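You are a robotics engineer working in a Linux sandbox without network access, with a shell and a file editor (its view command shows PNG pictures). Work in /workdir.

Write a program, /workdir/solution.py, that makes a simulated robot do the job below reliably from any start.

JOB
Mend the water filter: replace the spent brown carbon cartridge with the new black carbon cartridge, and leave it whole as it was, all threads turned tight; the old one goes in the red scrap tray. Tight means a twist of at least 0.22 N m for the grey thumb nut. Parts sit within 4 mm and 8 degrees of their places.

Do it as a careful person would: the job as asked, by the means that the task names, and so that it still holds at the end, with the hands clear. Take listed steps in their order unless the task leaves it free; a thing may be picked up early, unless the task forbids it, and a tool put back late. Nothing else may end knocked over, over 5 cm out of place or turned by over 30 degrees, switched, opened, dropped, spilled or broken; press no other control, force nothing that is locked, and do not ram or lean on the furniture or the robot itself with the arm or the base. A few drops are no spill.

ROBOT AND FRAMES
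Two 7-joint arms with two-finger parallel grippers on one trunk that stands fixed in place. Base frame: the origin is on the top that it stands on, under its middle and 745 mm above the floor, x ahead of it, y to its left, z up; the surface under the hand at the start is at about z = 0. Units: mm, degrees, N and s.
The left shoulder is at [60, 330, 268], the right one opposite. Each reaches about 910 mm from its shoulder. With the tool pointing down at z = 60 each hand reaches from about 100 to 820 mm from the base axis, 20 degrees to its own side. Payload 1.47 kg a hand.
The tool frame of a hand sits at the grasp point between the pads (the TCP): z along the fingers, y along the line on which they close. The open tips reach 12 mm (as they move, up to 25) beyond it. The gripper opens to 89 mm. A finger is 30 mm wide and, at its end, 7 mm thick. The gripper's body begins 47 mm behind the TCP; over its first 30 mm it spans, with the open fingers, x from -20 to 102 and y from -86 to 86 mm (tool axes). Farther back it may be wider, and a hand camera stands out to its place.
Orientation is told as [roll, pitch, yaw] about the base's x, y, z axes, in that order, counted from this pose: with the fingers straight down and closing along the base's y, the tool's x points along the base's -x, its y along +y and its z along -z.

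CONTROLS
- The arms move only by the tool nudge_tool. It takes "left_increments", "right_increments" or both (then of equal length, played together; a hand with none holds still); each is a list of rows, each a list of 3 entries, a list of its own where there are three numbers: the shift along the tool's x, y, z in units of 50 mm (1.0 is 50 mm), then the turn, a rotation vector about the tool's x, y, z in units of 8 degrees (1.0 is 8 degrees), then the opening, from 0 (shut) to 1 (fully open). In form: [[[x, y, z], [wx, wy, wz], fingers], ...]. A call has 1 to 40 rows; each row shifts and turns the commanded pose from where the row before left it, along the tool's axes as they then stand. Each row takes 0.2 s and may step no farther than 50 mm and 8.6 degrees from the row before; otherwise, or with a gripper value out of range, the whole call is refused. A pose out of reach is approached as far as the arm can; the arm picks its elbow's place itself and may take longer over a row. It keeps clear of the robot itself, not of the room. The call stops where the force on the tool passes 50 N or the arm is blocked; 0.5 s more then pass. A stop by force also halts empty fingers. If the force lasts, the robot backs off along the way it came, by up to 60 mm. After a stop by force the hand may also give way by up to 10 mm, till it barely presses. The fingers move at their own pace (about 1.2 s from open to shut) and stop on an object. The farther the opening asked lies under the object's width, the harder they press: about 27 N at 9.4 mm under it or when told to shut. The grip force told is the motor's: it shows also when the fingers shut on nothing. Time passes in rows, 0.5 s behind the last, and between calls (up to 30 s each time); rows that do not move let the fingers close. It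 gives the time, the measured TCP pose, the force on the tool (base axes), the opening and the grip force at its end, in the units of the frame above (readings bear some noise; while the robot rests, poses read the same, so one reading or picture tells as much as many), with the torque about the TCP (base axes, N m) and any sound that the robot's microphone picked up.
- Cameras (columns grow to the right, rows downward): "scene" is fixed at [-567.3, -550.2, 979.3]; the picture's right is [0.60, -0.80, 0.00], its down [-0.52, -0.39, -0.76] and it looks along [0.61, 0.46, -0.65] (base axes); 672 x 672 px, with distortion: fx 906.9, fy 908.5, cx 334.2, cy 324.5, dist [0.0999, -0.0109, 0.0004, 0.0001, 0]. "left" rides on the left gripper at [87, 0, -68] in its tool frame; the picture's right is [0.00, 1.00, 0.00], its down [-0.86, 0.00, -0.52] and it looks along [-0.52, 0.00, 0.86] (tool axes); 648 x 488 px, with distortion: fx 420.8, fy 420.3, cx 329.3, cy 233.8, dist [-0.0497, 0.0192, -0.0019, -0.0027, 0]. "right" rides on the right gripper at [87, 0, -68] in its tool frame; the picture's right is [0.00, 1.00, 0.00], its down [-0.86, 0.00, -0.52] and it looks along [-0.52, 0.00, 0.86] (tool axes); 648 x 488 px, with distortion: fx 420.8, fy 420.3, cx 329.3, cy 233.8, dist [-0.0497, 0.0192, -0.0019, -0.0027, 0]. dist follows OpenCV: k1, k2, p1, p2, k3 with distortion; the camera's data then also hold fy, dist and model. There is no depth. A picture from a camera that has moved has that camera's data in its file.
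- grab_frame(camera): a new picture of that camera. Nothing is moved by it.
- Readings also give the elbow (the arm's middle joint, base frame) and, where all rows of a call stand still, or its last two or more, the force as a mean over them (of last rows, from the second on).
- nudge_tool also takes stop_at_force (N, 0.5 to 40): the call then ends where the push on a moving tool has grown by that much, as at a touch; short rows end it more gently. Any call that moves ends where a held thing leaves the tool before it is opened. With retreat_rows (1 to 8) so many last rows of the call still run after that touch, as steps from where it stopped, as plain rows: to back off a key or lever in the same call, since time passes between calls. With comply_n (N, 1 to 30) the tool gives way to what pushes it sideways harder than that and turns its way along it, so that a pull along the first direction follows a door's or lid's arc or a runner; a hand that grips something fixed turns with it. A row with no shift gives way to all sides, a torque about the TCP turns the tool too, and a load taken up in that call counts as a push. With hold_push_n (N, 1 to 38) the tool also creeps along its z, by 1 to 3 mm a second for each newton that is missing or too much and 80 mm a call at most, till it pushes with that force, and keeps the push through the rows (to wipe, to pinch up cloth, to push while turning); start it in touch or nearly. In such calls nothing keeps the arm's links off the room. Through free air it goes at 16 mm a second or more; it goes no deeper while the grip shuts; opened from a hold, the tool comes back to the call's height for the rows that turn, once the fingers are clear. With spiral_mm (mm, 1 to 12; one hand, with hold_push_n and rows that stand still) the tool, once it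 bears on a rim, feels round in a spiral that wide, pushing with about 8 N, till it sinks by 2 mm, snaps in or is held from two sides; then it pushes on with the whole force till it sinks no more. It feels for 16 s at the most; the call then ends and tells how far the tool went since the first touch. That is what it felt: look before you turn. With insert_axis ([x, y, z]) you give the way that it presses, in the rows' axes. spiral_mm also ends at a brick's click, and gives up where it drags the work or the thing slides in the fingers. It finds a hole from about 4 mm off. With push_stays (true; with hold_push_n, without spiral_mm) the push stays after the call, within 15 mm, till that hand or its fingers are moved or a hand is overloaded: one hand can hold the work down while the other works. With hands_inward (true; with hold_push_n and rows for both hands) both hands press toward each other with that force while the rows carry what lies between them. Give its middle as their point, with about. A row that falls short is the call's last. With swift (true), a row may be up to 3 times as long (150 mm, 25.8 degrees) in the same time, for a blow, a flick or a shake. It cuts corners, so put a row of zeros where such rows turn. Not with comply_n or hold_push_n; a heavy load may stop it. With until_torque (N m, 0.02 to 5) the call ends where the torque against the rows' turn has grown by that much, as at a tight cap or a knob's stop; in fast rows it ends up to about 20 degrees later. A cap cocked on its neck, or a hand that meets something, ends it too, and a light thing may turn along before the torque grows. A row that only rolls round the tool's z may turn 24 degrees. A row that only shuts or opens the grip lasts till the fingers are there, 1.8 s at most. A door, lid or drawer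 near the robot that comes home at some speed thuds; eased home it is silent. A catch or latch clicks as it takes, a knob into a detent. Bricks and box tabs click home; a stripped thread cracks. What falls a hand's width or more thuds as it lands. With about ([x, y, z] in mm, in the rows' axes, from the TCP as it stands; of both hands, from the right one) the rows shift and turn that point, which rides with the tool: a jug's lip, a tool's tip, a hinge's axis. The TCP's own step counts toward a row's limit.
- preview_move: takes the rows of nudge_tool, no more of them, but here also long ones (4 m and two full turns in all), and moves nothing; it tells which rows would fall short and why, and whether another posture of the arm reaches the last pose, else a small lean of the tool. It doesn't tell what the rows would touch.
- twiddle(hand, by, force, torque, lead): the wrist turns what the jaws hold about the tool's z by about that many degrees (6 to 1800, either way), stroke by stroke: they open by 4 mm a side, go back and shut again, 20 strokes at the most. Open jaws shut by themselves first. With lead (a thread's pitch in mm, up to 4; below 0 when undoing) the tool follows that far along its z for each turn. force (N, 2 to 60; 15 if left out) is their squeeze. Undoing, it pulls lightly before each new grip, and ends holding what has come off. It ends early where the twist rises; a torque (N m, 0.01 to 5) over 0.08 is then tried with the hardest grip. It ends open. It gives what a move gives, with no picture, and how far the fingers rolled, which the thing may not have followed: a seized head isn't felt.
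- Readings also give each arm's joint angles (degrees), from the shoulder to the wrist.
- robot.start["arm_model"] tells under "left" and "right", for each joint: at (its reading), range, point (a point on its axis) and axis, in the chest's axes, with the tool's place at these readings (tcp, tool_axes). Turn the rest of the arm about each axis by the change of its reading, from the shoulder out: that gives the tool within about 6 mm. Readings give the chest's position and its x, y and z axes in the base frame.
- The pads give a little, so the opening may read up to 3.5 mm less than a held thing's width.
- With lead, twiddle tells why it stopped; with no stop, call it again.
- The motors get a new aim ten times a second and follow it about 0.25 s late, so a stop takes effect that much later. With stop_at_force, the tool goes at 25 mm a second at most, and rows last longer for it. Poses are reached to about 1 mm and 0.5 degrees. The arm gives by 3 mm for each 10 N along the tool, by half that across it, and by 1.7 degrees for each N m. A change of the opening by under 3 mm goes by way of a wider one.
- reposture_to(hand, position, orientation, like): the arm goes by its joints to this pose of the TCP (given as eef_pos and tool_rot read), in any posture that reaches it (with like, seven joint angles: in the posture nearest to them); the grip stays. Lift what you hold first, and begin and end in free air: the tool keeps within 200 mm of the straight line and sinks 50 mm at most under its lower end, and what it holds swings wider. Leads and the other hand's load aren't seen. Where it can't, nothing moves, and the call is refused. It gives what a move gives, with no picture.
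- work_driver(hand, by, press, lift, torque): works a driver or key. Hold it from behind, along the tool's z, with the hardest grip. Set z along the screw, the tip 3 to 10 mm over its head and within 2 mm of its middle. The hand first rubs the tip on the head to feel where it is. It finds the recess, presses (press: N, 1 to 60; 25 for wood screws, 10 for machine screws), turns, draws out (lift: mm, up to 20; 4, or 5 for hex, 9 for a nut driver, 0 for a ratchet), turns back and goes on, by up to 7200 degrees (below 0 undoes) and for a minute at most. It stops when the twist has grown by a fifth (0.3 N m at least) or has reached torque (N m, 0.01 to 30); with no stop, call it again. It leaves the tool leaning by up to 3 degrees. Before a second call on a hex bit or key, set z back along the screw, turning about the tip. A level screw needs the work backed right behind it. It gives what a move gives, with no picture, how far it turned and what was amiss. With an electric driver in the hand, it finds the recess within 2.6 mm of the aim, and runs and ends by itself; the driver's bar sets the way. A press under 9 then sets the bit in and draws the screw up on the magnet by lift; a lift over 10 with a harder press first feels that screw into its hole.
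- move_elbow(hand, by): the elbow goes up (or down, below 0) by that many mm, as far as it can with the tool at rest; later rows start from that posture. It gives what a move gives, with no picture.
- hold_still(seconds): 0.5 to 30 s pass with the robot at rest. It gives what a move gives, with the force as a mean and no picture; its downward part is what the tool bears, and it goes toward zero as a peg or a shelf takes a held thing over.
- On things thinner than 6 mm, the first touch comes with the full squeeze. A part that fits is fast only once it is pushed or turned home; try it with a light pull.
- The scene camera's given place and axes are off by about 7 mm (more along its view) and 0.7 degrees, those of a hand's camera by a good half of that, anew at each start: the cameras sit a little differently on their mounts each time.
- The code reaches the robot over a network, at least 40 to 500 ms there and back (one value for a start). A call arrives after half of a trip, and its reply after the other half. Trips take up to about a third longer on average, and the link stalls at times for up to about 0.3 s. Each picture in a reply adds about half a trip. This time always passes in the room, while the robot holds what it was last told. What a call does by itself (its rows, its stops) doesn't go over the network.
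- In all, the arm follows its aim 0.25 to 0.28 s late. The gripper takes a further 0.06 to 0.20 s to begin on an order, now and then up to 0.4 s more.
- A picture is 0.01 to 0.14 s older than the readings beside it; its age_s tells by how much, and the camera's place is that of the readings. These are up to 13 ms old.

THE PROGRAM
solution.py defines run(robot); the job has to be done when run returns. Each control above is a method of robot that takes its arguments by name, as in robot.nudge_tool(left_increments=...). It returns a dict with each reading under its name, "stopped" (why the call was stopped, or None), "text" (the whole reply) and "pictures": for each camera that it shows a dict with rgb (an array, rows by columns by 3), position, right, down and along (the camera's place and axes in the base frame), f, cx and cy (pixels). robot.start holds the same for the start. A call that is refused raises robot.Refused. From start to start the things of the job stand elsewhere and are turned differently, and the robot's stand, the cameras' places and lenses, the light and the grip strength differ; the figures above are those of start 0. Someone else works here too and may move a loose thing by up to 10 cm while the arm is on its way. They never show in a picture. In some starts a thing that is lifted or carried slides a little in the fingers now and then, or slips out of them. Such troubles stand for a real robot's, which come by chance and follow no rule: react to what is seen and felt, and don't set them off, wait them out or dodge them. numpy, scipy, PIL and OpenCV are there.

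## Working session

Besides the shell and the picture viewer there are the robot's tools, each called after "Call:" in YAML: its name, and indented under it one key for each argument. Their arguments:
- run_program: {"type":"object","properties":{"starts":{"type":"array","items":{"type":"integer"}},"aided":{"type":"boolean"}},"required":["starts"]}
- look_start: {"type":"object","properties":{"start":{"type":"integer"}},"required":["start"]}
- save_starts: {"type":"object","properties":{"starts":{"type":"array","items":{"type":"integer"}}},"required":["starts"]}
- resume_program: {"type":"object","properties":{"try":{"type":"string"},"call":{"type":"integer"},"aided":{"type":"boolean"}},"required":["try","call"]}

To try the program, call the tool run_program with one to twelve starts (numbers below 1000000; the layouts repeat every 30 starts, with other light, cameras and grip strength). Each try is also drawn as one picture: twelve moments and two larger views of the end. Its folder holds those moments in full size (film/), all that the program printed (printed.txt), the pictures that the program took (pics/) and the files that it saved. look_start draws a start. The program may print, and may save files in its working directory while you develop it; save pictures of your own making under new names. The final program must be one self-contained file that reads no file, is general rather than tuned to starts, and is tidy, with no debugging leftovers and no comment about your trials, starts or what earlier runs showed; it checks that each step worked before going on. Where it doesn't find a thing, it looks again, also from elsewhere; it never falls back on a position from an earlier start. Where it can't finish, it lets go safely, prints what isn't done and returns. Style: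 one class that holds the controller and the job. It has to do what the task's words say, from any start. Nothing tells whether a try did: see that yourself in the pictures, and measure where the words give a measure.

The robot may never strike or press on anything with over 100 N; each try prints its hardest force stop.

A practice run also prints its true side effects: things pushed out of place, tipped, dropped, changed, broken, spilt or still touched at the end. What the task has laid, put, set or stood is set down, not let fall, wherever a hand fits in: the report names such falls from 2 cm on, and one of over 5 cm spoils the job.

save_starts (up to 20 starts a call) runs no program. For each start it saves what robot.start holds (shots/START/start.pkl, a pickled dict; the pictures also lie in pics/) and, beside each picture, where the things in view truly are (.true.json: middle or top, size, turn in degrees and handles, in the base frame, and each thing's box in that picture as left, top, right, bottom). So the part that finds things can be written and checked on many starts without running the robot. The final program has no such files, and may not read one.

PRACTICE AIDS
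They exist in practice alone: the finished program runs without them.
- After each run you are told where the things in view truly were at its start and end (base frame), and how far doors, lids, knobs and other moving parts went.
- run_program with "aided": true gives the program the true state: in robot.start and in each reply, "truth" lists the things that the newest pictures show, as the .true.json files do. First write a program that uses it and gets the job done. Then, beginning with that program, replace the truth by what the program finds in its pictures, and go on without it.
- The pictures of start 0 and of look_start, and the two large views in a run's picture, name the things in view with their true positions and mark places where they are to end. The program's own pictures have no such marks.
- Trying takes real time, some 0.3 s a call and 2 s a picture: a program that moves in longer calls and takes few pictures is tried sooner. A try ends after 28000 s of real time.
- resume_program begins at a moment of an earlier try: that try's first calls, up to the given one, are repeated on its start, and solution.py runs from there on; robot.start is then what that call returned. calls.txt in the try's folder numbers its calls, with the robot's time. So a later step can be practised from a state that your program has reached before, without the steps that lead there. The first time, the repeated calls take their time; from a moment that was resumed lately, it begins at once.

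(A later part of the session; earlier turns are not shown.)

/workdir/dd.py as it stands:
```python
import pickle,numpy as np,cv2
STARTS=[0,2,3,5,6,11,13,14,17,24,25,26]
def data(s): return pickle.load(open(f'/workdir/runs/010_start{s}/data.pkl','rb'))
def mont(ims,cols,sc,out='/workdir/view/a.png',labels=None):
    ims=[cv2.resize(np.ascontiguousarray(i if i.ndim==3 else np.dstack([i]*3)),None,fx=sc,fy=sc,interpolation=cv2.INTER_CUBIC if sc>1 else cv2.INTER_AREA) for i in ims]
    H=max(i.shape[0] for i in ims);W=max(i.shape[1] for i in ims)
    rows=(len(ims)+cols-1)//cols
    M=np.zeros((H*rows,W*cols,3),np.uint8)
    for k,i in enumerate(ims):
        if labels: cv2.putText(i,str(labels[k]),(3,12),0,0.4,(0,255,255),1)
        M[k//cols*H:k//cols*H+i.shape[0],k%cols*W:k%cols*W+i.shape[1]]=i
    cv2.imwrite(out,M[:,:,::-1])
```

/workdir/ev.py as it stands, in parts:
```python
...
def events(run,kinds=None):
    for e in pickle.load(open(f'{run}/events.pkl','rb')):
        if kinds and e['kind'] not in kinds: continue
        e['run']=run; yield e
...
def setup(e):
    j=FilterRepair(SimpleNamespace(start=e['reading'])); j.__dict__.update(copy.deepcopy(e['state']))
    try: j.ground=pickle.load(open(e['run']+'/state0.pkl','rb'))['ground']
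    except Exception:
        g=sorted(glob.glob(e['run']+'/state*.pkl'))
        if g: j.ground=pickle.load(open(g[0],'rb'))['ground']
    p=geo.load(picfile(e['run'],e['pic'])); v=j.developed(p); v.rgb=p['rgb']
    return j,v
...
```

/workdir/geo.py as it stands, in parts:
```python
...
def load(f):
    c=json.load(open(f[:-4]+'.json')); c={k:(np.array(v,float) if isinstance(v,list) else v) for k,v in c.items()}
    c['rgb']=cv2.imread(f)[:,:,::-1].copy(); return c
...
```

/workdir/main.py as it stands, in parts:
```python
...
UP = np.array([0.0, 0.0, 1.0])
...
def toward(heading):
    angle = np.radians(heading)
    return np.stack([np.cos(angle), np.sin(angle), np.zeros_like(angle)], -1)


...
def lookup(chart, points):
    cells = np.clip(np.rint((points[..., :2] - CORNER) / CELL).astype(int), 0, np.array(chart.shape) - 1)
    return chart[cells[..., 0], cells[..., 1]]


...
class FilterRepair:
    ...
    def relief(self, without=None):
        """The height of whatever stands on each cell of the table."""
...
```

```bash
cd /workdir; cat dev.py drop.py anyp.py land.py build.sh chk.sh lg.sh; ls runs | tail -40
```

```text
# ================= development wrapper =================
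import pickle, time, os, traceback
DEV = {}
class Proxy:
    def __init__(s, robot, log):
        s.r = robot; s.log = log; s.start = robot.start; s.Refused = robot.Refused; s.n = DEV.get('call', 0); s.truth = {}; s.seen = {}; s.t0 = time.time(); s.pic = None
    def __getattr__(s, name):
        f = getattr(s.r, name)
        def call(**kw):
            s.n += 1
            short = {k: (len(v) if k.endswith('increments') else v) for k, v in kw.items() if k not in ('camera', 'like', 'orientation', 'insert_axis')}
            try: l = f(**kw)
            except s.Refused as e:
                s.log('%d %s %s REFUSED %s' % (s.n, name, short, e)); raise
            if name == 'grab_frame':
                s.pic = s.n; s.truth = {t['name']: t for t in l.get('truth') or []}
                s.log('%d photo' % s.n)
                for k, t in [i for i in s.truth.items() if 'centre' in i[1]]:
                    if k in s.seen and k.endswith(('tray', 'base', 'leaflet')) and np.linalg.norm(np.subtract(t['centre'], s.seen[k])) > 4: s.log('  MOVED', k, s.seen[k], t['centre'])
                    s.seen[k] = t['centre']
                return l
            if name == 'preview_move':
                if 'every row' not in l['text']: s.log('%d preview %s' % (s.n, l['text'][:260].replace('\n', ' ')))
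                return l
            skip = ('left_', 'right_', 'chest', 'clock', 'right joints', 'left joints', 'head', 'stops so far')
            ex = ' | '.join(t[:220] for t in l['text'].split('\n') if t and not t.startswith(skip))
            s.log('%d t=%.0f/%.0f %s %s p%s r%s F%s T%s w%s q%s e%.0f %s' % (s.n, l['clock'], time.time() - s.t0, name[:5], ' '.join('%s=%s' % (k[:7], v) for k, v in short.items()), l['right_eef_pos'], [round(v) for v in l['right_tool_rot']], l['right_ft_force'], l['right_ft_torque'][2], l['right_gripper_width'], [round(v) for v in l['right_joint angles']], l['right_elbow'][2], ex))
            return l
        return call
TRUE = dict(blue='blue mineral cartridge', old='spent brown carbon cartridge', new='new black carbon cartridge', spacer='orange spacer disc', pleated='white pleated cartridge', housing='clear filter housing', nut='grey thumb nut', cap='yellow end cap')
STATE = ('seats', 'pose', 'opening', 'mount', 'ground', 'axis', 'spout', 'tray', 'stack', 'lying', 'held')
class Dev(FilterRepair):
    def __init__(s, robot):
        s.file = open('log.txt', 'w'); s.events = []; s.done = 0
        super().__init__(Proxy(robot, s.log))
    def log(s, *a):
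        print(*a, file=s.file); s.file.flush()
    def true(s, name):
        t = s.robot.truth.get(TRUE[name])
        return None if t is None else np.array(t['centre']) - PARTS[name].height / 2 * UP
    def true_axis(s):
        t = s.robot.truth.get('water filter base')
        return None if t is None else np.r_[(np.array(t['centre']) - 11.5 * toward(t['yaw'] + 90))[:2], 0]
    def record(s, kind, **kw):
        s.events.append(dict(kind=kind, pic=s.robot.pic, truth=s.robot.truth, reading={k: v for k, v in s.reading.items() if k.startswith('right')}, state=pickle.loads(pickle.dumps({k: getattr(s, k) for k in STATE if k != 'ground'})), **kw))
        pickle.dump(s.events, open('events.pkl', 'wb'))
    def find_part(s, view, name, guess, radius):
        s.record('part', name=name, guess=guess, radius=radius)
        p = super().find_part(view, name, guess, radius); t = s.true(name)
        s.log('  PART', name, None if p is None else p.round(1), 'true', t, 'guess', guess.round(1), 'tilt', (s.robot.truth.get(TRUE[name]) or {}).get('tilt'), 'q', max([(round(float(a), 2), round(float(b), 2)) for _, a, b in getattr(s, 'debug', []) if np.ndim(_) == 1] if isinstance(getattr(s, 'debug', 0), list) else [], default=None))
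        if DEV.get('help') and t is not None and radius < 100 and np.linalg.norm(t - guess) < radius and (p is None or np.linalg.norm(p - t) > 2.5):
            s.log('  HELPED'); p = t
        return p
    def find_filter(s, view, radius=130):
        s.record('filter')
        p = super().find_filter(view, radius); t = s.true('blue')
        s.log('  FILTER', s.stack[-1], None if p is None else p.round(1), 'blue', t, 'base', (s.robot.truth.get('water filter base') or {}).get('centre'), (s.robot.truth.get('water filter base') or {}).get('yaw'))
        if DEV.get('help') and t is not None and (p is None or np.linalg.norm((p - t)[:2]) > 4):
            s.log('  HELPED'); p = t * (1, 1, 0)
        return p
    def measure_hold(s, view):
        s.record('hold'); n = s.held.name; a = s.foot()
        super().measure_hold(view); t = s.true(n)
        s.log('  HOLD', n, 'prior', a.round(1), 'fit', s.foot().round(1), 'true', t, 'tilt', (s.robot.truth.get(TRUE[n]) or {}).get('tilt'), 'lean', s.carrying_lean().round(1), np.round(s.debug[1:], 2))
    def recover(s, name):
        s.log('  SLIP', name, s.pose.round())
        pickle.dump(dict({k: getattr(s, k) for k in STATE}, done=s.done, call=s.robot.n, slipped=name), open('slip%d.pkl' % s.robot.n, 'wb'))
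        super().recover(name)
    def find_tray(s, view):
        s.record('tray'); p = super().find_tray(view); s.log('  TRAY', None if p is None else p.round(1), (s.robot.truth.get('red scrap tray') or {}).get('centre')); return p
    def set_down(s, place, colour):
        ok = super().set_down(place, colour)
        if not ok: s.log('  NOSET', place.round(), colour)
        return ok
    def preview(s, poses):
        ok = super().preview(poses)
        if not ok[0]: s.log('     to', poses[-1].round())
        return ok
    def filter_in_place(s, view):
        s.record('inplace'); ok = super().filter_in_place(view); s.log('  INPLACE', ok)
        return ok or bool(DEV.get('help'))
    def fit(s, views, sections, model, spread, *a):
        x, sup = super().fit(views, sections, model, spread, *a)
        if len(x) > 2 or spread[0] == 1: s.log('   fit', x.round(2), sup.round(2).tolist())
        return x, sup
    def survey(s):
        if 'state' in DEV: return
        super().survey(); s.log('  SURVEY axis', s.axis.round(1), 'spout', s.spout, 'tray', s.tray.round(), 'new', s.lying['new'].round(1))
    def make_room(s):
        if 'state' in DEV:
            st = pickle.load(open(DEV['state'], 'rb')); s.done = st.pop('done'); st.pop('call'); s.__dict__.update(st); return
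        super().make_room()
    def steps(s):
        st = super().steps()
        return st[pickle.load(open(DEV['state'], 'rb'))['done']:] if 'state' in DEV else st
    def transfer(s, name, deliver):
        s.log('=== STEP', s.done, name, deliver.__name__, 'call', s.robot.n)
        pickle.dump(dict({k: getattr(s, k) for k in STATE}, done=s.done, call=s.robot.n), open('state%d.pkl' % s.done, 'wb'))
        super().transfer(name, deliver); s.done += 1
        if s.done == DEV.get('until'): raise RuntimeError('dev stop')
def run(robot):
    d = Dev(robot)
    try: d.work()
    except Exception:
        d.log(traceback.format_exc()); print(traceback.format_exc()[-600:])


# ---- practice only: let go of parts on the way, to see how they land
import random
class Drop(Dev):
    def __init__(s, robot):
        super().__init__(robot)
        s.rng = random.Random(int(sum(robot.start['right_joint angles']) * 10) + DEV.get('seed', 0))
        s.first = s.rng.choice(DEV.get('first', range(0, 10))); s.dropped = {}; s.armed = False
        s.names = s.rng.choice(DEV['kinds']) if 'kinds' in DEV else DEV.get('names', PARTS)
    def take_hold(s, name, place, *a):
        super().take_hold(name, place, *a); s.armed = True
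    def follow(s, way):
        if s.held and s.armed and s.done >= s.first and s.dropped.get(s.done, 0) < DEV.get('times', 1) and s.held.name in s.names and s.rng.random() < DEV.get('p', 1):
            s.dropped[s.done] = s.dropped.get(s.done, 0) + 1
            rows = s.rows(way, **BRISK); dist = np.cumsum([50 * np.linalg.norm(r[0]) for r in rows])
            k = max(1, int(np.searchsorted(dist, s.rng.uniform(20, min(dist[-1], 330))))); k = min(k, 36)
            w = (s.width() + 14) / 89
            rows = rows[:k] + [[r[0], r[1], w] for r in rows[k:k + 2]] + [[[0, 0, 0], [0, 0, 0], w]] * 2
            s.play(rows); s.pose = s.measured_pose(); s.log('  DROP', s.held.name, s.foot().round())
            s.play(s.still()); s.armed = False
            s.check_hold(); s.log('  NOT DROPPED'); return False
        s.armed = False
        return super().follow(way)
    def recover(s, name):
        if DEV.get('views'):
            fell = s.lying[name]; s.opening = FULL_OPENING; t = None
            for k in range(3):
                if s.look_over(fell, 250.0 + 40 * k, skip=2 * k):
                    s.photo(); s.record('landed', name=name, fell=fell); t = s.robot.truth.get(TRUE[name]) or t
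            for pose in SURVEY if t is None else []:
                if s.travel(pose): s.photo(); s.record('landed', name=name, fell=fell); t = s.robot.truth.get(TRUE[name]) or t
            s.log('  LANDED', name, fell.round(), t); print('LANDED', name, fell[:2].round(), t and (t['centre'], t['tilt']))
            if t:
                for k in range(3):
                    if s.look_over(np.array(t['centre']) * (1, 1, 0), 140.0 + 10 * k, skip=3 * (k > 0)): s.photo(); s.record('landed', name=name, fell=fell)
        super().recover(name)
def run(robot):
    d = Drop(robot)
    try: d.work()
    except Exception:
        d.log(traceback.format_exc()); print(traceback.format_exc()[-600:])
from ev import *
import time
def tipped(tilt, azimuth):
    return turned(tilt * toward(azimuth + 90.0))

def body_sections(name):
    spec = PARTS[name]
    if name == "housing":
        return [("blue", spec.rings), ("blue", [(15, 108.6), (15, 124)]), ("any", [(36, 0), (36, 105)])]
    if name == "cap":
        return [("yellow", [(9.5, 0), (11, 2), (11, 14), (9.5, 16)])]
    return FilterRepair.sections(name)

def clearance(spec, axes):
    """How high the middle of the part's coloured body lies over its lowest point."""
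    middle = (spec.rings[0][1] + spec.rings[-1][1]) / 2
    return max(middle * axes[2, 2], (middle - spec.height) * axes[2, 2]) + spec.radius * np.hypot(*axes[:2, 2])

class J(FilterRepair):
    def likeness(self, view, sections, origin, axes, gap, shifts=np.zeros((1, 2))):
        sharp, colours = [], []
        for colour, rings in sections:
            points, normals = self.outline(view, rings, origin, axes, self.mount, 40)
            pixels = self.project(view, origin + points @ axes.T) + shifts[:, None]
            inner, outer, seen = pixels - gap * normals, pixels + gap * normals, self.in_picture(view, pixels)
            step = np.linalg.norm(sample(view.soft, inner) - sample(view.soft, outer), axis=-1)
            sharp.append((np.tanh(step / 0.08) * seen).mean(axis=1))
            if colour != "any":
                match = self.colour(view, colour)
                colours.append(((sample(match, inner) - sample(match, outer)) * seen).mean(axis=1))
        return np.mean(sharp, axis=0), colours[0]

    def refine(self, views, name, origin, axes, spans=(4.0, 2.0, 1.2, 0.8)):
        spec = PARTS[name]
        middle = (spec.rings[0][1] + spec.rings[-1][1]) / 2
        def model(x):
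            frame = axes @ turned(np.r_[x[3:], 0])
            return origin + x[:3] + middle * (axes - frame)[:, 2], frame, self.mount
        x, _ = self.fit(views, body_sections(name), model, np.array([4.0, 4, 4, 8, 8]), spans)
        return model(x)[:2]

    def find_fallen(self, view, name):
        spec = PARTS[name]; sections = body_sections(name)
        middle = (spec.rings[0][1] + spec.rings[-1][1]) / 2
        level = np.dstack([GRID, np.full(GRID.shape[:2], (middle + spec.radius) / 2)])
        chart = self.cover(view, spec.colour, level)
        blobs = np.subtract(*(cv2.GaussianBlur(chart, (0, 0), share * spec.radius / CELL) for share in (0.45, 1.2)))
        attitudes = [tipped(tilt, azimuth) for tilt in range(0, 91, 15)
                     for azimuth in np.linspace(0, 360, 1 + int(24 * np.sin(np.radians(tilt))), endpoint=False)]
        results = []
        for _ in range(5):
            if blobs.max() < 0.1: break
            spot = level[np.unravel_index(np.argmax(blobs), blobs.shape)]
            strength = blobs.max()
            blobs[within(spot, 1.3 * spec.radius)] = 0
            ray = spot - view.place
            trials = []
            for axes in attitudes:
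                centre = view.place + ray * (clearance(spec, axes) + 1 - view.place[2]) / ray[2]
                if name != "housing" and axes[:, 2] @ ray > 0:
                    axes = axes * (1, -1, -1)
                size = (centre - view.place) @ view.axes[:, 2] / view.focal[0]
                shifts = square(0.4 * spec.radius, 0.08 * spec.radius)[:, :2] / size
                merit = np.add(*self.likeness(view, sections, centre - middle * axes[:, 2], axes, max(0.07 * spec.radius / size, 1.5), shifts))
                shift = view.axes[:, :2] @ shifts[np.argmax(merit)] * size
                shift -= ray * shift[2] / ray[2]
                trials.append((merit.max(), centre + shift - middle * axes[:, 2], axes))
            trials.sort(key=lambda t: -t[0])
            for m, origin, axes in trials[:5]:
                origin, axes = self.refine([view], name, origin, axes)
                sharp, colour = self.likeness(view, sections, origin, axes, 1.5)
                results.append((sharp[0] + colour[0], sharp[0], colour[0], m, strength, origin, axes))
        results.sort(key=lambda t: -t[0])
        return results

def test(e, n, show=None):
    j, v = setup(e); j.__class__ = J
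    t = e['truth'][TRUE[n]]; c = np.array(t['centre']); t0 = time.time()
    res = j.find_fallen(v, n)
    ok = [np.linalg.norm(r[5] + r[6][:, 2] * PARTS[n].height / 2 - c) < 15 for r in res]
    px = j.project(v, c); inside = bool(np.all((px > 40) & (px < v.size - 40)))
    def f(r):
        tilt = np.degrees(np.arccos(abs(r[6][2, 2])))
        return '%.2f(%.2f %.2f) b%.2f d%s tilt %.0f/%d az %.0f' % (r[0], r[1], r[2], r[4], (r[5] + r[6][:, 2] * PARTS[n].height / 2 - c).round().astype(int), tilt, min(t['tilt'], 180 - t['tilt']), bearing(r[6][:, 2] * np.sign(r[6][2, 2])))
    good = next((r for r, o in zip(res, ok) if o), None); bad = next((r for r, o in zip(res, ok) if not o), None)
    print(e['run'][5:], n, e['pic'], '' if inside else 'EDGE', f(good) if good else 'MISS', '| false', '%.2f(%.2f %.2f)' % bad[:3] if bad else '-', '!!!' if bad and (not good or bad[0] > good[0]) else '', '%.1fs' % (time.time() - t0))
    if show is not None and res:
        r = res[0]; show.append(draw(j, v, [(rings, r[5], r[6], (0, 255, 0)) for _, rings in body_sections(n)], box=(200, 200), sc=1))
if __name__ == '__main__':
    from land import landed
    show = []
    for r, n, g in landed(sys.argv[1:]):
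        for e in g:
            if TRUE[n] in e['truth']: test(e, n, show)
    show += [show[0] * 0] * (-len(show) % 10)
    cv2.imwrite('any.png', np.vstack([np.hstack(show[k:k + 10]) for k in range(0, len(show), 10)])[..., ::-1])
from ev import *
import sys
def landed(runs):
    for r in runs:
        groups=[]
        for e in events(r,['landed']):
            key=(e['name'],tuple(e['fell']))
            if not groups or groups[-1][0]!=key: groups.append((key,[]))
            groups[-1][1].append(e)
        for k,g in groups: yield r,k[0],g
if __name__=='__main__':
    ims=[]
    for r,n,g in landed(sys.argv[1:]):
        g=[e for e in g if TRUE[n] in e['truth']]
        if not g: continue
        t=g[-1]['truth'][TRUE[n]]
        if t['tilt'] in (0,180): continue
        print(r,n,[(e['truth'][TRUE[n]]['centre'],e['truth'][TRUE[n]]['tilt']) for e in g][::2],t)
        for e in (g[0],g[-2]):
            j,v=setup(e); c=j.project(v,np.array(e['truth'][TRUE[n]]['centre'])); S=130
            c=np.clip(c,S,v.size-S).astype(int); ims.append(v.rgb[c[1]-S:c[1]+S,c[0]-S:c[0]+S])
    ims+=[ims[0]*0]*(-len(ims)%6)
    cv2.imwrite('landed.png',np.vstack([np.hstack(ims[k:k+6]) for k in range(0,len(ims),6)])[...,::-1])
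#!/bin/bash
# usage: build.sh "help=1" [extra.py]
cd /workdir; cat main.py dev.py $2 > solution.py; echo "DEV.update($1)" >> solution.py; python3 -m py_compile solution.py
#!/bin/bash
for r in "$@"; do echo "#### $r  previews failed: $(grep -c ' preview ' $r/log.txt) elbows: $(grep -c ' move_ ' $r/log.txt)"; grep -nE 'leant on|SLIP|MOVED|NOSET|INPLACE False|(PART [a-z]+|FILTER [a-z]+) None|Traceback|REFUSED|repos.*right' $r/log.txt | tail -n +2 | sed -E 's/ F\[.*q\[/ q[/; s/, /,/g' | tr -s ' ' | cut -c1-150 | head -14; grep -v " move_ " $r/log.txt | grep -o "out of reach.*" | cut -c48-150 | head -4; grep -o 'fingers rolled.*' $r/log.txt | cut -c1-120; done; python3 elb.py "$@"
#!/bin/bash
# lg.sh run from to [width]
awk -v a=$2 -v b=$3 '{ if ($1 ~ /^[0-9]+$/) n=$1; if (n>=a && n<=b) print }' $1/log.txt | grep -v ' photo$' | sed -E 's/nudge right_i=//; s/stopped in row ([0-9]+) \(right hand\): the force on the tool changed.*/TOUCH/; s/right hand would fall short: //; s/, /,/g' | tr -s ' ' | cut -c1-${4:-170}
019_start52
019_start53
019_start54
019_start60
019_start61
019_start63
019_start64
020_start63
021_start115
021_start38
021_start45
021_start50
021_start51
021_start57
021_start58
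021_start62
021_start63
021_start66
021_start72
021_start90
022_start1
022_start11
022_start14
022_start17
022_start2
022_start24
022_start26
022_start3
022_start30
022_start38
022_start5
022_start6
023_start1
023_start11
023_start14
023_start17
023_start2
023_start24
023_start5
023_start6
```

```bash
cd /workdir; cat ev.py; grep -h -E 'LANDED' runs/022_*/log.txt runs/023_*/log.txt | sed -E "s/'name': '[^']*', //; s/'size.*'yaw/'yaw/" | cut -c1-170; python3 land.py runs/023_* >/dev/null
```

```text
import pickle,glob,json,copy,sys,importlib
from main import *
from dd import mont
import geo
TRUE = dict(blue='blue mineral cartridge', old='spent brown carbon cartridge', new='new black carbon cartridge', spacer='orange spacer disc', pleated='white pleated cartridge', housing='clear filter housing', nut='grey thumb nut', cap='yellow end cap')
def events(run,kinds=None):
    for e in pickle.load(open(f'{run}/events.pkl','rb')):
        if kinds and e['kind'] not in kinds: continue
        e['run']=run; yield e
def picfile(run,n):
    calls=[int(l.split()[0]) for l in open(run+'/log.txt') if l.strip().endswith(' photo')]
    fs=sorted(glob.glob(run+'/pics/*_right.png'),key=lambda f:int(f.split('/')[-1].split('_')[0]))
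    return fs[len(fs)-len(calls)+calls.index(n)]
def setup(e):
    j=FilterRepair(SimpleNamespace(start=e['reading'])); j.__dict__.update(copy.deepcopy(e['state']))
    try: j.ground=pickle.load(open(e['run']+'/state0.pkl','rb'))['ground']
    except Exception:
        g=sorted(glob.glob(e['run']+'/state*.pkl'))
        if g: j.ground=pickle.load(open(g[0],'rb'))['ground']
    p=geo.load(picfile(e['run'],e['pic'])); v=j.developed(p); v.rgb=p['rgb']
    return j,v
def true(e,n):
    t=e['truth'].get(TRUE[n]); return None if t is None else np.array(t['centre'])-PARTS[n].height/2*UP
def draw(j,v,items,box=None,gain=True,sc=2):
    im=v.rgb
    if gain: im=np.uint8(255*(im/255)**.7)
    im=cv2.resize(im,None,fx=sc,fy=sc,interpolation=cv2.INTER_CUBIC); allp=[]
    for rings,o,R,col in items:
        P,N=j.outline(v,rings,o,R,j.mount); uv=j.project(v,o+P@R.T); allp.append(uv)
        for a in uv: cv2.circle(im,tuple((a*sc+(sc-1)/2).round().astype(int)),1,col,-1)
    if box:
        c=np.vstack(allp).mean(0); c=np.clip(c,np.array(box)/2,v.size-np.array(box)/2); x0,y0=((c-np.array(box)/2)*sc).astype(int); im=im[y0:y0+box[1]*sc,x0:x0+box[0]*sc]
    return im
  LANDED old [245. 120.   0.] {'centre': [243.0, 101.0, 23.0], 'yaw': 138.0, 'tilt': 20, 'foot_top_z': [-4.0, 51.0]}
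  LANDED old [253. 157.   0.] {'centre': [253.0, 179.0, 32.0], 'yaw': 112.0, 'tilt': 90, 'foot_top_z': [-2.0, 66.0]}
  LANDED old [216.  52.   0.] {'centre': [277.0, 71.0, 23.0], 'yaw': -5.0, 'tilt': 19, 'foot_top_z': [-1.0, 47.0]}
  LANDED housing [193.  14.   0.] {'centre': [193.0, 14.0, 94.0], 'yaw': -157.0, 'tilt': 0, 'foot_top_z': [32.0, 156.0]}
  LANDED spacer [193.   3.   0.] {'centre': [338.0, -72.0, 6.0], 'yaw': 45.0, 'tilt': 0, 'foot_top_z': [0.0, 12.0]}
  LANDED spacer [247. -84.   0.] {'centre': [265.0, -80.0, 6.0], 'yaw': -24.0, 'tilt': 0, 'foot_top_z': [0.0, 12.0]}
  LANDED pleated [235.  34.   0.] {'centre': [302.0, 126.0, 24.0], 'yaw': -85.0, 'tilt': 159, 'foot_top_z': [-2.0, 49.0]}
  LANDED new [  48. -214.    0.] {'centre': [124.0, -257.0, 28.0], 'yaw': 161.0, 'tilt': 90, 'foot_top_z': [-11.0, 67.0]}
  LANDED old [225.  49.   0.] {'centre': [232.0, 28.0, 28.0], 'yaw': -100.0, 'tilt': 90, 'foot_top_z': [-12.0, 68.0]}
  LANDED housing [ 278. -233.    0.] {'centre': [265.0, -202.0, 78.0], 'yaw': -79.0, 'tilt': 32, 'foot_top_z': [-2.0, 158.0]}
  LANDED housing [258. -52.   0.] {'centre': [265.0, 45.0, 38.0], 'yaw': -161.0, 'tilt': 90, 'foot_top_z': [-9.0, 84.0]}
  LANDED cap [ 88. 138.   0.] {'centre': [323.0, 90.0, 11.0], 'yaw': 150.0, 'tilt': 90, 'foot_top_z': [0.0, 23.0]}
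  LANDED spacer [ 167. -101.    0.] {'centre': [17.0, -173.0, 6.0], 'yaw': -129.0, 'tilt': 180, 'foot_top_z': [0.0, 12.0]}
  LANDED spacer [  14. -175.    0.] {'centre': [16.0, -173.0, 6.0], 'yaw': -133.0, 'tilt': 180, 'foot_top_z': [0.0, 12.0]}
  LANDED old [194.  73.   0.] {'centre': [255.0, 174.0, 32.0], 'yaw': -155.0, 'tilt': 90, 'foot_top_z': [-6.0, 70.0]}
  LANDED old [ 193. -196.    0.] {'centre': [255.0, 174.0, 32.0], 'yaw': -155.0, 'tilt': 90, 'foot_top_z': [-6.0, 70.0]}
  LANDED pleated [185.   5.   0.] {'centre': [194.0, -101.0, 28.0], 'yaw': -168.0, 'tilt': 90, 'foot_top_z': [-11.0, 68.0]}
  LANDED spacer [153. -65.   0.] {'centre': [51.0, -67.0, 6.0], 'yaw': 88.0, 'tilt': 0, 'foot_top_z': [0.0, 12.0]}
  LANDED new [ 239. -207.    0.] {'centre': [185.0, -207.0, 15.0], 'yaw': 166.0, 'tilt': 0, 'foot_top_z': [0.0, 30.0]}
  LANDED nut [133.  68.   0.] {'centre': [143.0, 60.0, 7.0], 'yaw': 30.0, 'tilt': 0, 'foot_top_z': [0.0, 14.0]}
  LANDED nut [111. 104.   0.] {'centre': [123.0, 90.0, 15.0], 'yaw': 48.0, 'tilt': 33, 'foot_top_z': [-5.0, 36.0]}
  LANDED nut [ 92. 127.   0.] {'centre': [81.0, 163.0, 7.0], 'yaw': 119.0, 'tilt': 0, 'foot_top_z': [0.0, 14.0]}
  LANDED nut [143. -27.   0.] {'centre': [174.0, -27.0, 7.0], 'yaw': -58.0, 'tilt': 0, 'foot_top_z': [0.0, 14.0]}
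  LANDED nut [154.  26.   0.] {'centre': [162.0, -5.0, 7.0], 'yaw': -59.0, 'tilt': 0, 'foot_top_z': [0.0, 14.0]}
  LANDED nut [152.  25.   0.] {'centre': [127.0, 39.0, 7.0], 'yaw': -35.0, 'tilt': 0, 'foot_top_z': [0.0, 14.0]}
  LANDED cap [136.  83.   0.] {'centre': [112.0, 242.0, 11.0], 'yaw': -70.0, 'tilt': 90, 'foot_top_z': [0.0, 23.0]}
  LANDED cap [168.  87.   0.] {'centre': [185.0, 59.0, 8.0], 'yaw': 132.0, 'tilt': 180, 'foot_top_z': [0.0, 16.0]}
  LANDED cap [169.  88.   0.] {'centre': [150.0, 115.0, 8.0], 'yaw': -59.0, 'tilt': 0, 'foot_top_z': [0.0, 16.0]}
  LANDED cap [167.  88.   0.] {'centre': [191.0, 97.0, 8.0], 'yaw': -55.0, 'tilt': 0, 'foot_top_z': [0.0, 16.0]}
  LANDED cap [239. -19.   0.] {'centre': [366.0, -5.0, 11.0], 'yaw': 158.0, 'tilt': 90, 'foot_top_z': [-1.0, 23.0]}
  LANDED cap [199.  -7.   0.] {'centre': [200.0, -4.0, 8.0], 'yaw': -81.0, 'tilt': 0, 'foot_top_z': [0.0, 16.0]}
  LANDED cap [201.  -7.   0.] {'centre': [199.0, -12.0, 8.0], 'yaw': -80.0, 'tilt': 0, 'foot_top_z': [0.0, 16.0]}
  LANDED cap [226. -20.   0.] {'centre': [234.0, -26.0, 8.0], 'yaw': -135.0, 'tilt': 0, 'foot_top_z': [0.0, 16.0]}
  LANDED cap [240. 110.   0.] {'centre': [349.0, 228.0, 11.0], 'yaw': -76.0, 'tilt': 90, 'foot_top_z': [-5.0, 26.0]}
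  LANDED cap [312. -24.   0.] {'centre': [307.0, -136.0, 8.0], 'yaw': -145.0, 'tilt': 180, 'foot_top_z': [0.0, 16.0]}
```

View /workdir/landed.png

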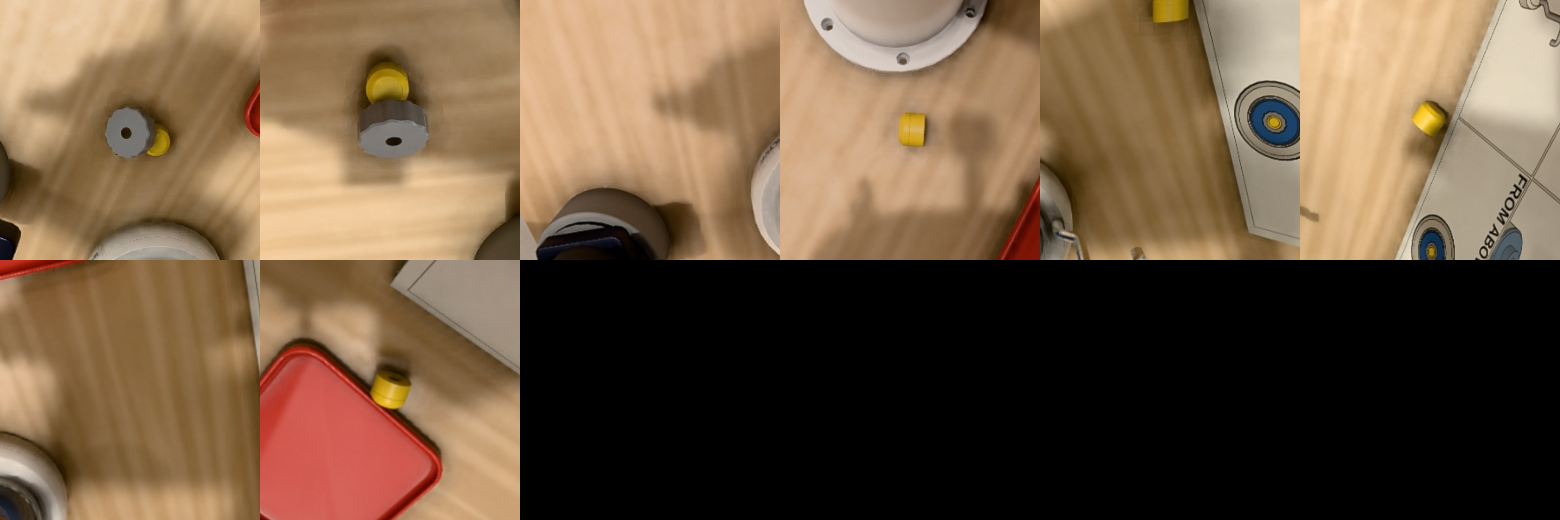

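```bash
cd /workdir; python3 - <<'E'
from ev import *
ims=[]
for r in ['runs/021_start50','runs/021_start72']:
    es=list(events(r,['part']))[-1:]
    for e in es:
        j,v=setup(e); print(r,e['name'],j.axis,j.spout,j.lying,j.stack, e['truth'].get('instruction leaflet') or [t for k,t in e['truth'].items() if 'leaf' in k])
        ims.append(v.rgb)
        rel=j.relief(e['name']); im=cv2.applyColorMap(np.uint8(np.clip(rel,0,255)),cv2.COLORMAP_JET)[...,::-1]
        im=cv2.resize(np.ascontiguousarray(im[::-1,::-1][:, 60:300]),(648,488),interpolation=cv2.INTER_NEAREST); ims.append(im)
cv2.imwrite('view/f.png',np.vstack([np.hstack(ims[:2]),np.hstack(ims[2:])])[...,::-1])
E
grep -i leaflet truth_all.txt | head -5; ls shots/0 shots/0/pics
```

```text
runs/021_start50 nut [209.66955599 -31.04137401   0.        ] -48.0 {'new': array([ 283.13131465, -228.73305425,    4.        ]), 'cap': array([169.03893949,  89.47414313,   0.        ])} ['blue', 'old', 'spacer', 'pleated', 'housing'] [{'name': 'water filter leaflet', 'centre': [492.0, -5.0, 133.0], 'size': [420.0, 193.0, 265.0], 'yaw': -98.0, 'tilt': 0, 'foot_top_z': [0.0, 265.0]}]
runs/021_start72 new [205.55223842 -17.00993485   0.        ] -60.0 {'cap': array([200.63563845, 103.63617131,   0.        ]), 'nut': array([104.53256921, 104.53581808,   0.        ]), 'housing': array([ 375.98811045, -232.203635  ,    0.        ]), 'pleated': array([ 423.35884835, -344.53660179,    0.        ]), 'spacer': array([ 199.54626245, -377.49947547,    0.        ]), 'old': array([260.96481472, 235.12504744,   4.        ])} ['blue'] [{'name': 'water filter leaflet', 'centre': [474.0, 68.0, 133.0], 'size': [420.0, 193.0, 265.0], 'yaw': -98.0, 'tilt': 0, 'foot_top_z': [0.0, 265.0]}]
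    water filter leaflet [478.0, 9.0, 133.0] [420.0, 193.0, 265.0] -99.0 [0.0, 265.0]
    water filter leaflet [469.0, 9.0, 133.0] [420.0, 193.0, 265.0] -87.0 [0.0, 265.0]
    water filter leaflet [478.0, -5.0, 133.0] [420.0, 193.0, 265.0] -94.0 [0.0, 265.0]
    water filter leaflet [474.0, 107.0, 133.0] [420.0, 193.0, 265.0] -99.0 [0.0, 265.0]
    water filter leaflet [498.0, 16.0, 133.0] [420.0, 193.0, 265.0] -90.0 [0.0, 265.0]
shots/0:
pics
start.pkl

shots/0/pics:
000_left.json
000_left.png
000_left.true.json
000_right.json
000_right.png
000_right.true.json
000_scene.json
000_scene.png
000_scene.true.json
```

View /workdir/view/f.png

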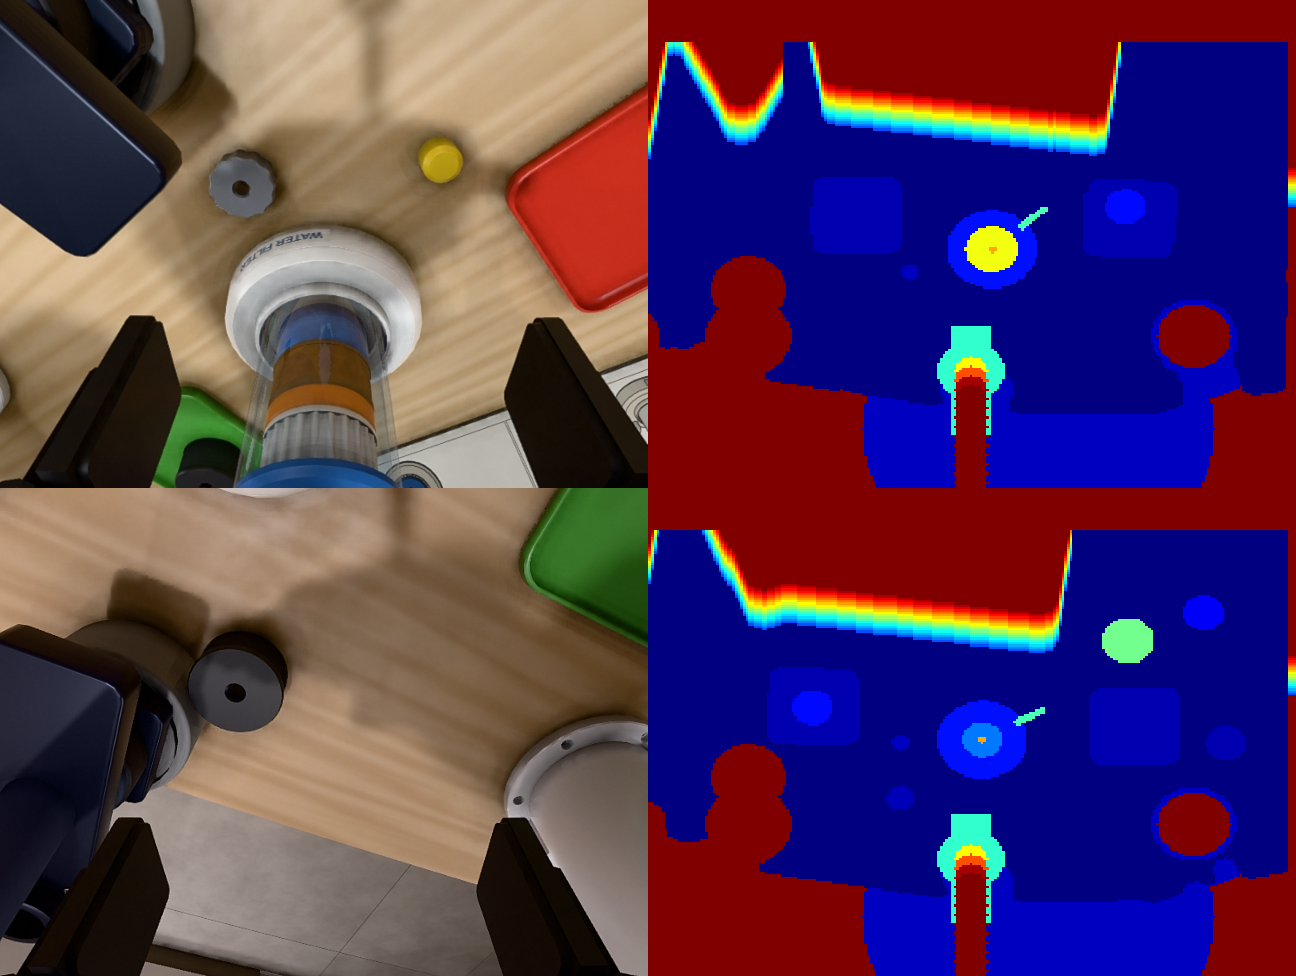

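View /workdir/start0/pics/000_scene.png

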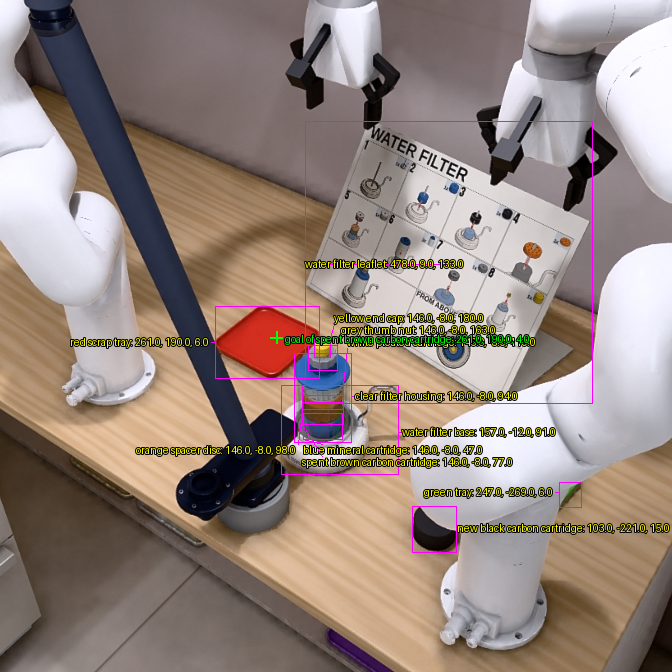

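```bash
cd /workdir; cp main.py main_v4.py; python3 - <<'E'
from ev import *
for r in sorted(glob.glob('runs/02[123]_*'))[:32]:
    try: st=pickle.load(open(r+'/state0.pkl','rb'))
    except Exception: continue
    L=[e['truth']['water filter leaflet'] for e in events(r) if 'water filter leaflet' in e['truth']]
    if not L: print(r,'none'); continue
    t=L[0]; n=toward(t['yaw']+90.); c=np.array(t['centre'])*(1,1,0); s=np.cross(UP,n)
    errs=[]
    for k in (-180,-90,0,90,180):
        d=np.arange(-160,0,1.); p=c+k*s+d[:,None]*n
        g=lookup(st['ground'],p); errs.append(d[np.argmax(g>40)]+96.5)
    print(r,t['centre'],t['yaw'],errs, L[-1]['centre'])
E
```

```text
runs/021_start115 [428.0, -67.0, 133.0] -90.0 [np.float64(2.5), np.float64(-0.5), np.float64(2.5), np.float64(2.5), np.float64(2.5)] [428.0, -67.0, 133.0]
runs/021_start38 [478.0, 70.0, 133.0] -83.0 [np.float64(2.5), np.float64(1.5), np.float64(0.5), np.float64(-0.5), np.float64(-1.5)] [478.0, 70.0, 133.0]
runs/021_start45 [485.0, 29.0, 133.0] -100.0 [np.float64(3.5), np.float64(0.5), np.float64(0.5), np.float64(29.5), np.float64(1.5)] [485.0, 29.0, 133.0]
runs/021_start50 [492.0, -5.0, 133.0] -98.0 [np.float64(3.5), np.float64(2.5), np.float64(2.5), np.float64(1.5), np.float64(1.5)] [492.0, -5.0, 133.0]
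runs/021_start51 [479.0, -12.0, 133.0] -91.0 [np.float64(-0.5), np.float64(1.5), np.float64(-0.5), np.float64(2.5), np.float64(0.5)] [479.0, -12.0, 133.0]
runs/021_start57 [485.0, -27.0, 133.0] -91.0 [np.float64(1.5), np.float64(3.5), np.float64(1.5), np.float64(0.5), np.float64(2.5)] [485.0, -27.0, 133.0]
runs/021_start58 [496.0, -11.0, 133.0] -101.0 [np.float64(-0.5), np.float64(2.5), np.float64(1.5), np.float64(0.5), np.float64(-1.5)] [496.0, -11.0, 133.0]
runs/021_start62 [478.0, -5.0, 133.0] -94.0 [np.float64(-2.5), np.float64(-0.5), np.float64(0.5), np.float64(2.5), np.float64(0.5)] [478.0, -5.0, 133.0]
runs/021_start63 [474.0, 107.0, 133.0] -99.0 [np.float64(-0.5), np.float64(1.5), np.float64(1.5), np.float64(1.5), np.float64(-24.5)] [474.0, 107.0, 133.0]
runs/021_start66 [495.0, -86.0, 133.0] -99.0 [np.float64(3.5), np.float64(0.5), np.float64(2.5), np.float64(0.5), np.float64(2.5)] [495.0, -86.0, 133.0]
runs/021_start72 [474.0, 68.0, 133.0] -98.0 [np.float64(1.5), np.float64(0.5), np.float64(0.5), np.float64(3.5), np.float64(3.5)] [474.0, 68.0, 133.0]
runs/021_start90 [478.0, 10.0, 133.0] -99.0 [np.float64(-0.5), np.float64(1.5), np.float64(-0.5), np.float64(1.5), np.float64(-0.5)] [478.0, 10.0, 133.0]
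runs/022_start1 [469.0, 9.0, 133.0] -87.0 [np.float64(4.5), np.float64(1.5), np.float64(1.5), np.float64(2.5), np.float64(3.5)] [469.0, 9.0, 133.0]
runs/022_start11 [492.0, -18.0, 133.0] -91.0 [np.float64(-1.5), np.float64(0.5), np.float64(2.5), np.float64(5.5), np.float64(3.5)] [492.0, -18.0, 133.0]
runs/022_start14 [465.0, 68.0, 133.0] -89.0 [np.float64(-1.5), np.float64(0.5), np.float64(1.5), np.float64(3.5), np.float64(5.5)] [465.0, 68.0, 133.0]
runs/022_start17 [407.0, 21.0, 133.0] -88.0 [np.float64(1.5), np.float64(0.5), np.float64(-0.5), np.float64(-0.5), np.float64(2.5)] [407.0, 21.0, 133.0]
runs/022_start2 [478.0, -5.0, 133.0] -94.0 [np.float64(1.5), np.float64(-0.5), np.float64(0.5), np.float64(2.5), np.float64(4.5)] [478.0, -5.0, 133.0]
runs/022_start24 [426.0, -27.0, 133.0] -85.0 [np.float64(0.5), np.float64(4.5), np.float64(0.5), np.float64(0.5), np.float64(0.5)] [426.0, -27.0, 133.0]
runs/022_start26 [412.0, 127.0, 133.0] -85.0 [np.float64(2.5), np.float64(2.5), np.float64(2.5), np.float64(2.5), np.float64(2.5)] [418.0, 129.0, 133.0]
runs/022_start3 [474.0, 107.0, 133.0] -99.0 [np.float64(-0.5), np.float64(1.5), np.float64(1.5), np.float64(1.5), np.float64(-20.5)] [474.0, 107.0, 133.0]
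runs/022_start30 [478.0, 10.0, 133.0] -99.0 [np.float64(-0.5), np.float64(1.5), np.float64(-0.5), np.float64(1.5), np.float64(-0.5)] [478.0, 10.0, 133.0]
runs/022_start38 [478.0, 70.0, 133.0] -83.0 [np.float64(2.5), np.float64(1.5), np.float64(0.5), np.float64(-0.5), np.float64(-1.5)] [478.0, 70.0, 133.0]
runs/022_start5 [495.0, 50.0, 133.0] -90.0 [np.float64(4.5), np.float64(4.5), np.float64(4.5), np.float64(-0.5), np.float64(-0.5)] [495.0, 50.0, 133.0]
runs/022_start6 [495.0, -86.0, 133.0] -99.0 [np.float64(3.5), np.float64(0.5), np.float64(2.5), np.float64(0.5), np.float64(2.5)] [495.0, -86.0, 133.0]
runs/023_start1 [469.0, 9.0, 133.0] -87.0 [np.float64(0.5), np.float64(1.5), np.float64(1.5), np.float64(2.5), np.float64(-0.5)] [469.0, 9.0, 133.0]
runs/023_start11 [492.0, -18.0, 133.0] -91.0 [np.float64(-1.5), np.float64(0.5), np.float64(-1.5), np.float64(25.5), np.float64(3.5)] [492.0, -18.0, 133.0]
runs/023_start14 [465.0, 68.0, 133.0] -89.0 [np.float64(-1.5), np.float64(0.5), np.float64(1.5), np.float64(3.5), np.float64(5.5)] [465.0, 68.0, 133.0]
runs/023_start17 [407.0, 21.0, 133.0] -88.0 [np.float64(1.5), np.float64(0.5), np.float64(-0.5), np.float64(-0.5), np.float64(2.5)] [407.0, 21.0, 133.0]
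runs/023_start2 [478.0, -5.0, 133.0] -94.0 [np.float64(1.5), np.float64(-0.5), np.float64(0.5), np.float64(26.5), np.float64(0.5)] [478.0, -5.0, 133.0]
runs/023_start24 [426.0, -27.0, 133.0] -85.0 [np.float64(0.5), np.float64(4.5), np.float64(0.5), np.float64(0.5), np.float64(0.5)] [426.0, -27.0, 133.0]
runs/023_start5 [495.0, 50.0, 133.0] -90.0 [np.float64(4.5), np.float64(4.5), np.float64(4.5), np.float64(28.5), np.float64(-0.5)] [495.0, 50.0, 133.0]
runs/023_start6 [495.0, -86.0, 133.0] -99.0 [np.float64(7.5), np.float64(0.5), np.float64(2.5), np.float64(0.5), np.float64(2.5)] [495.0, -86.0, 133.0]
```

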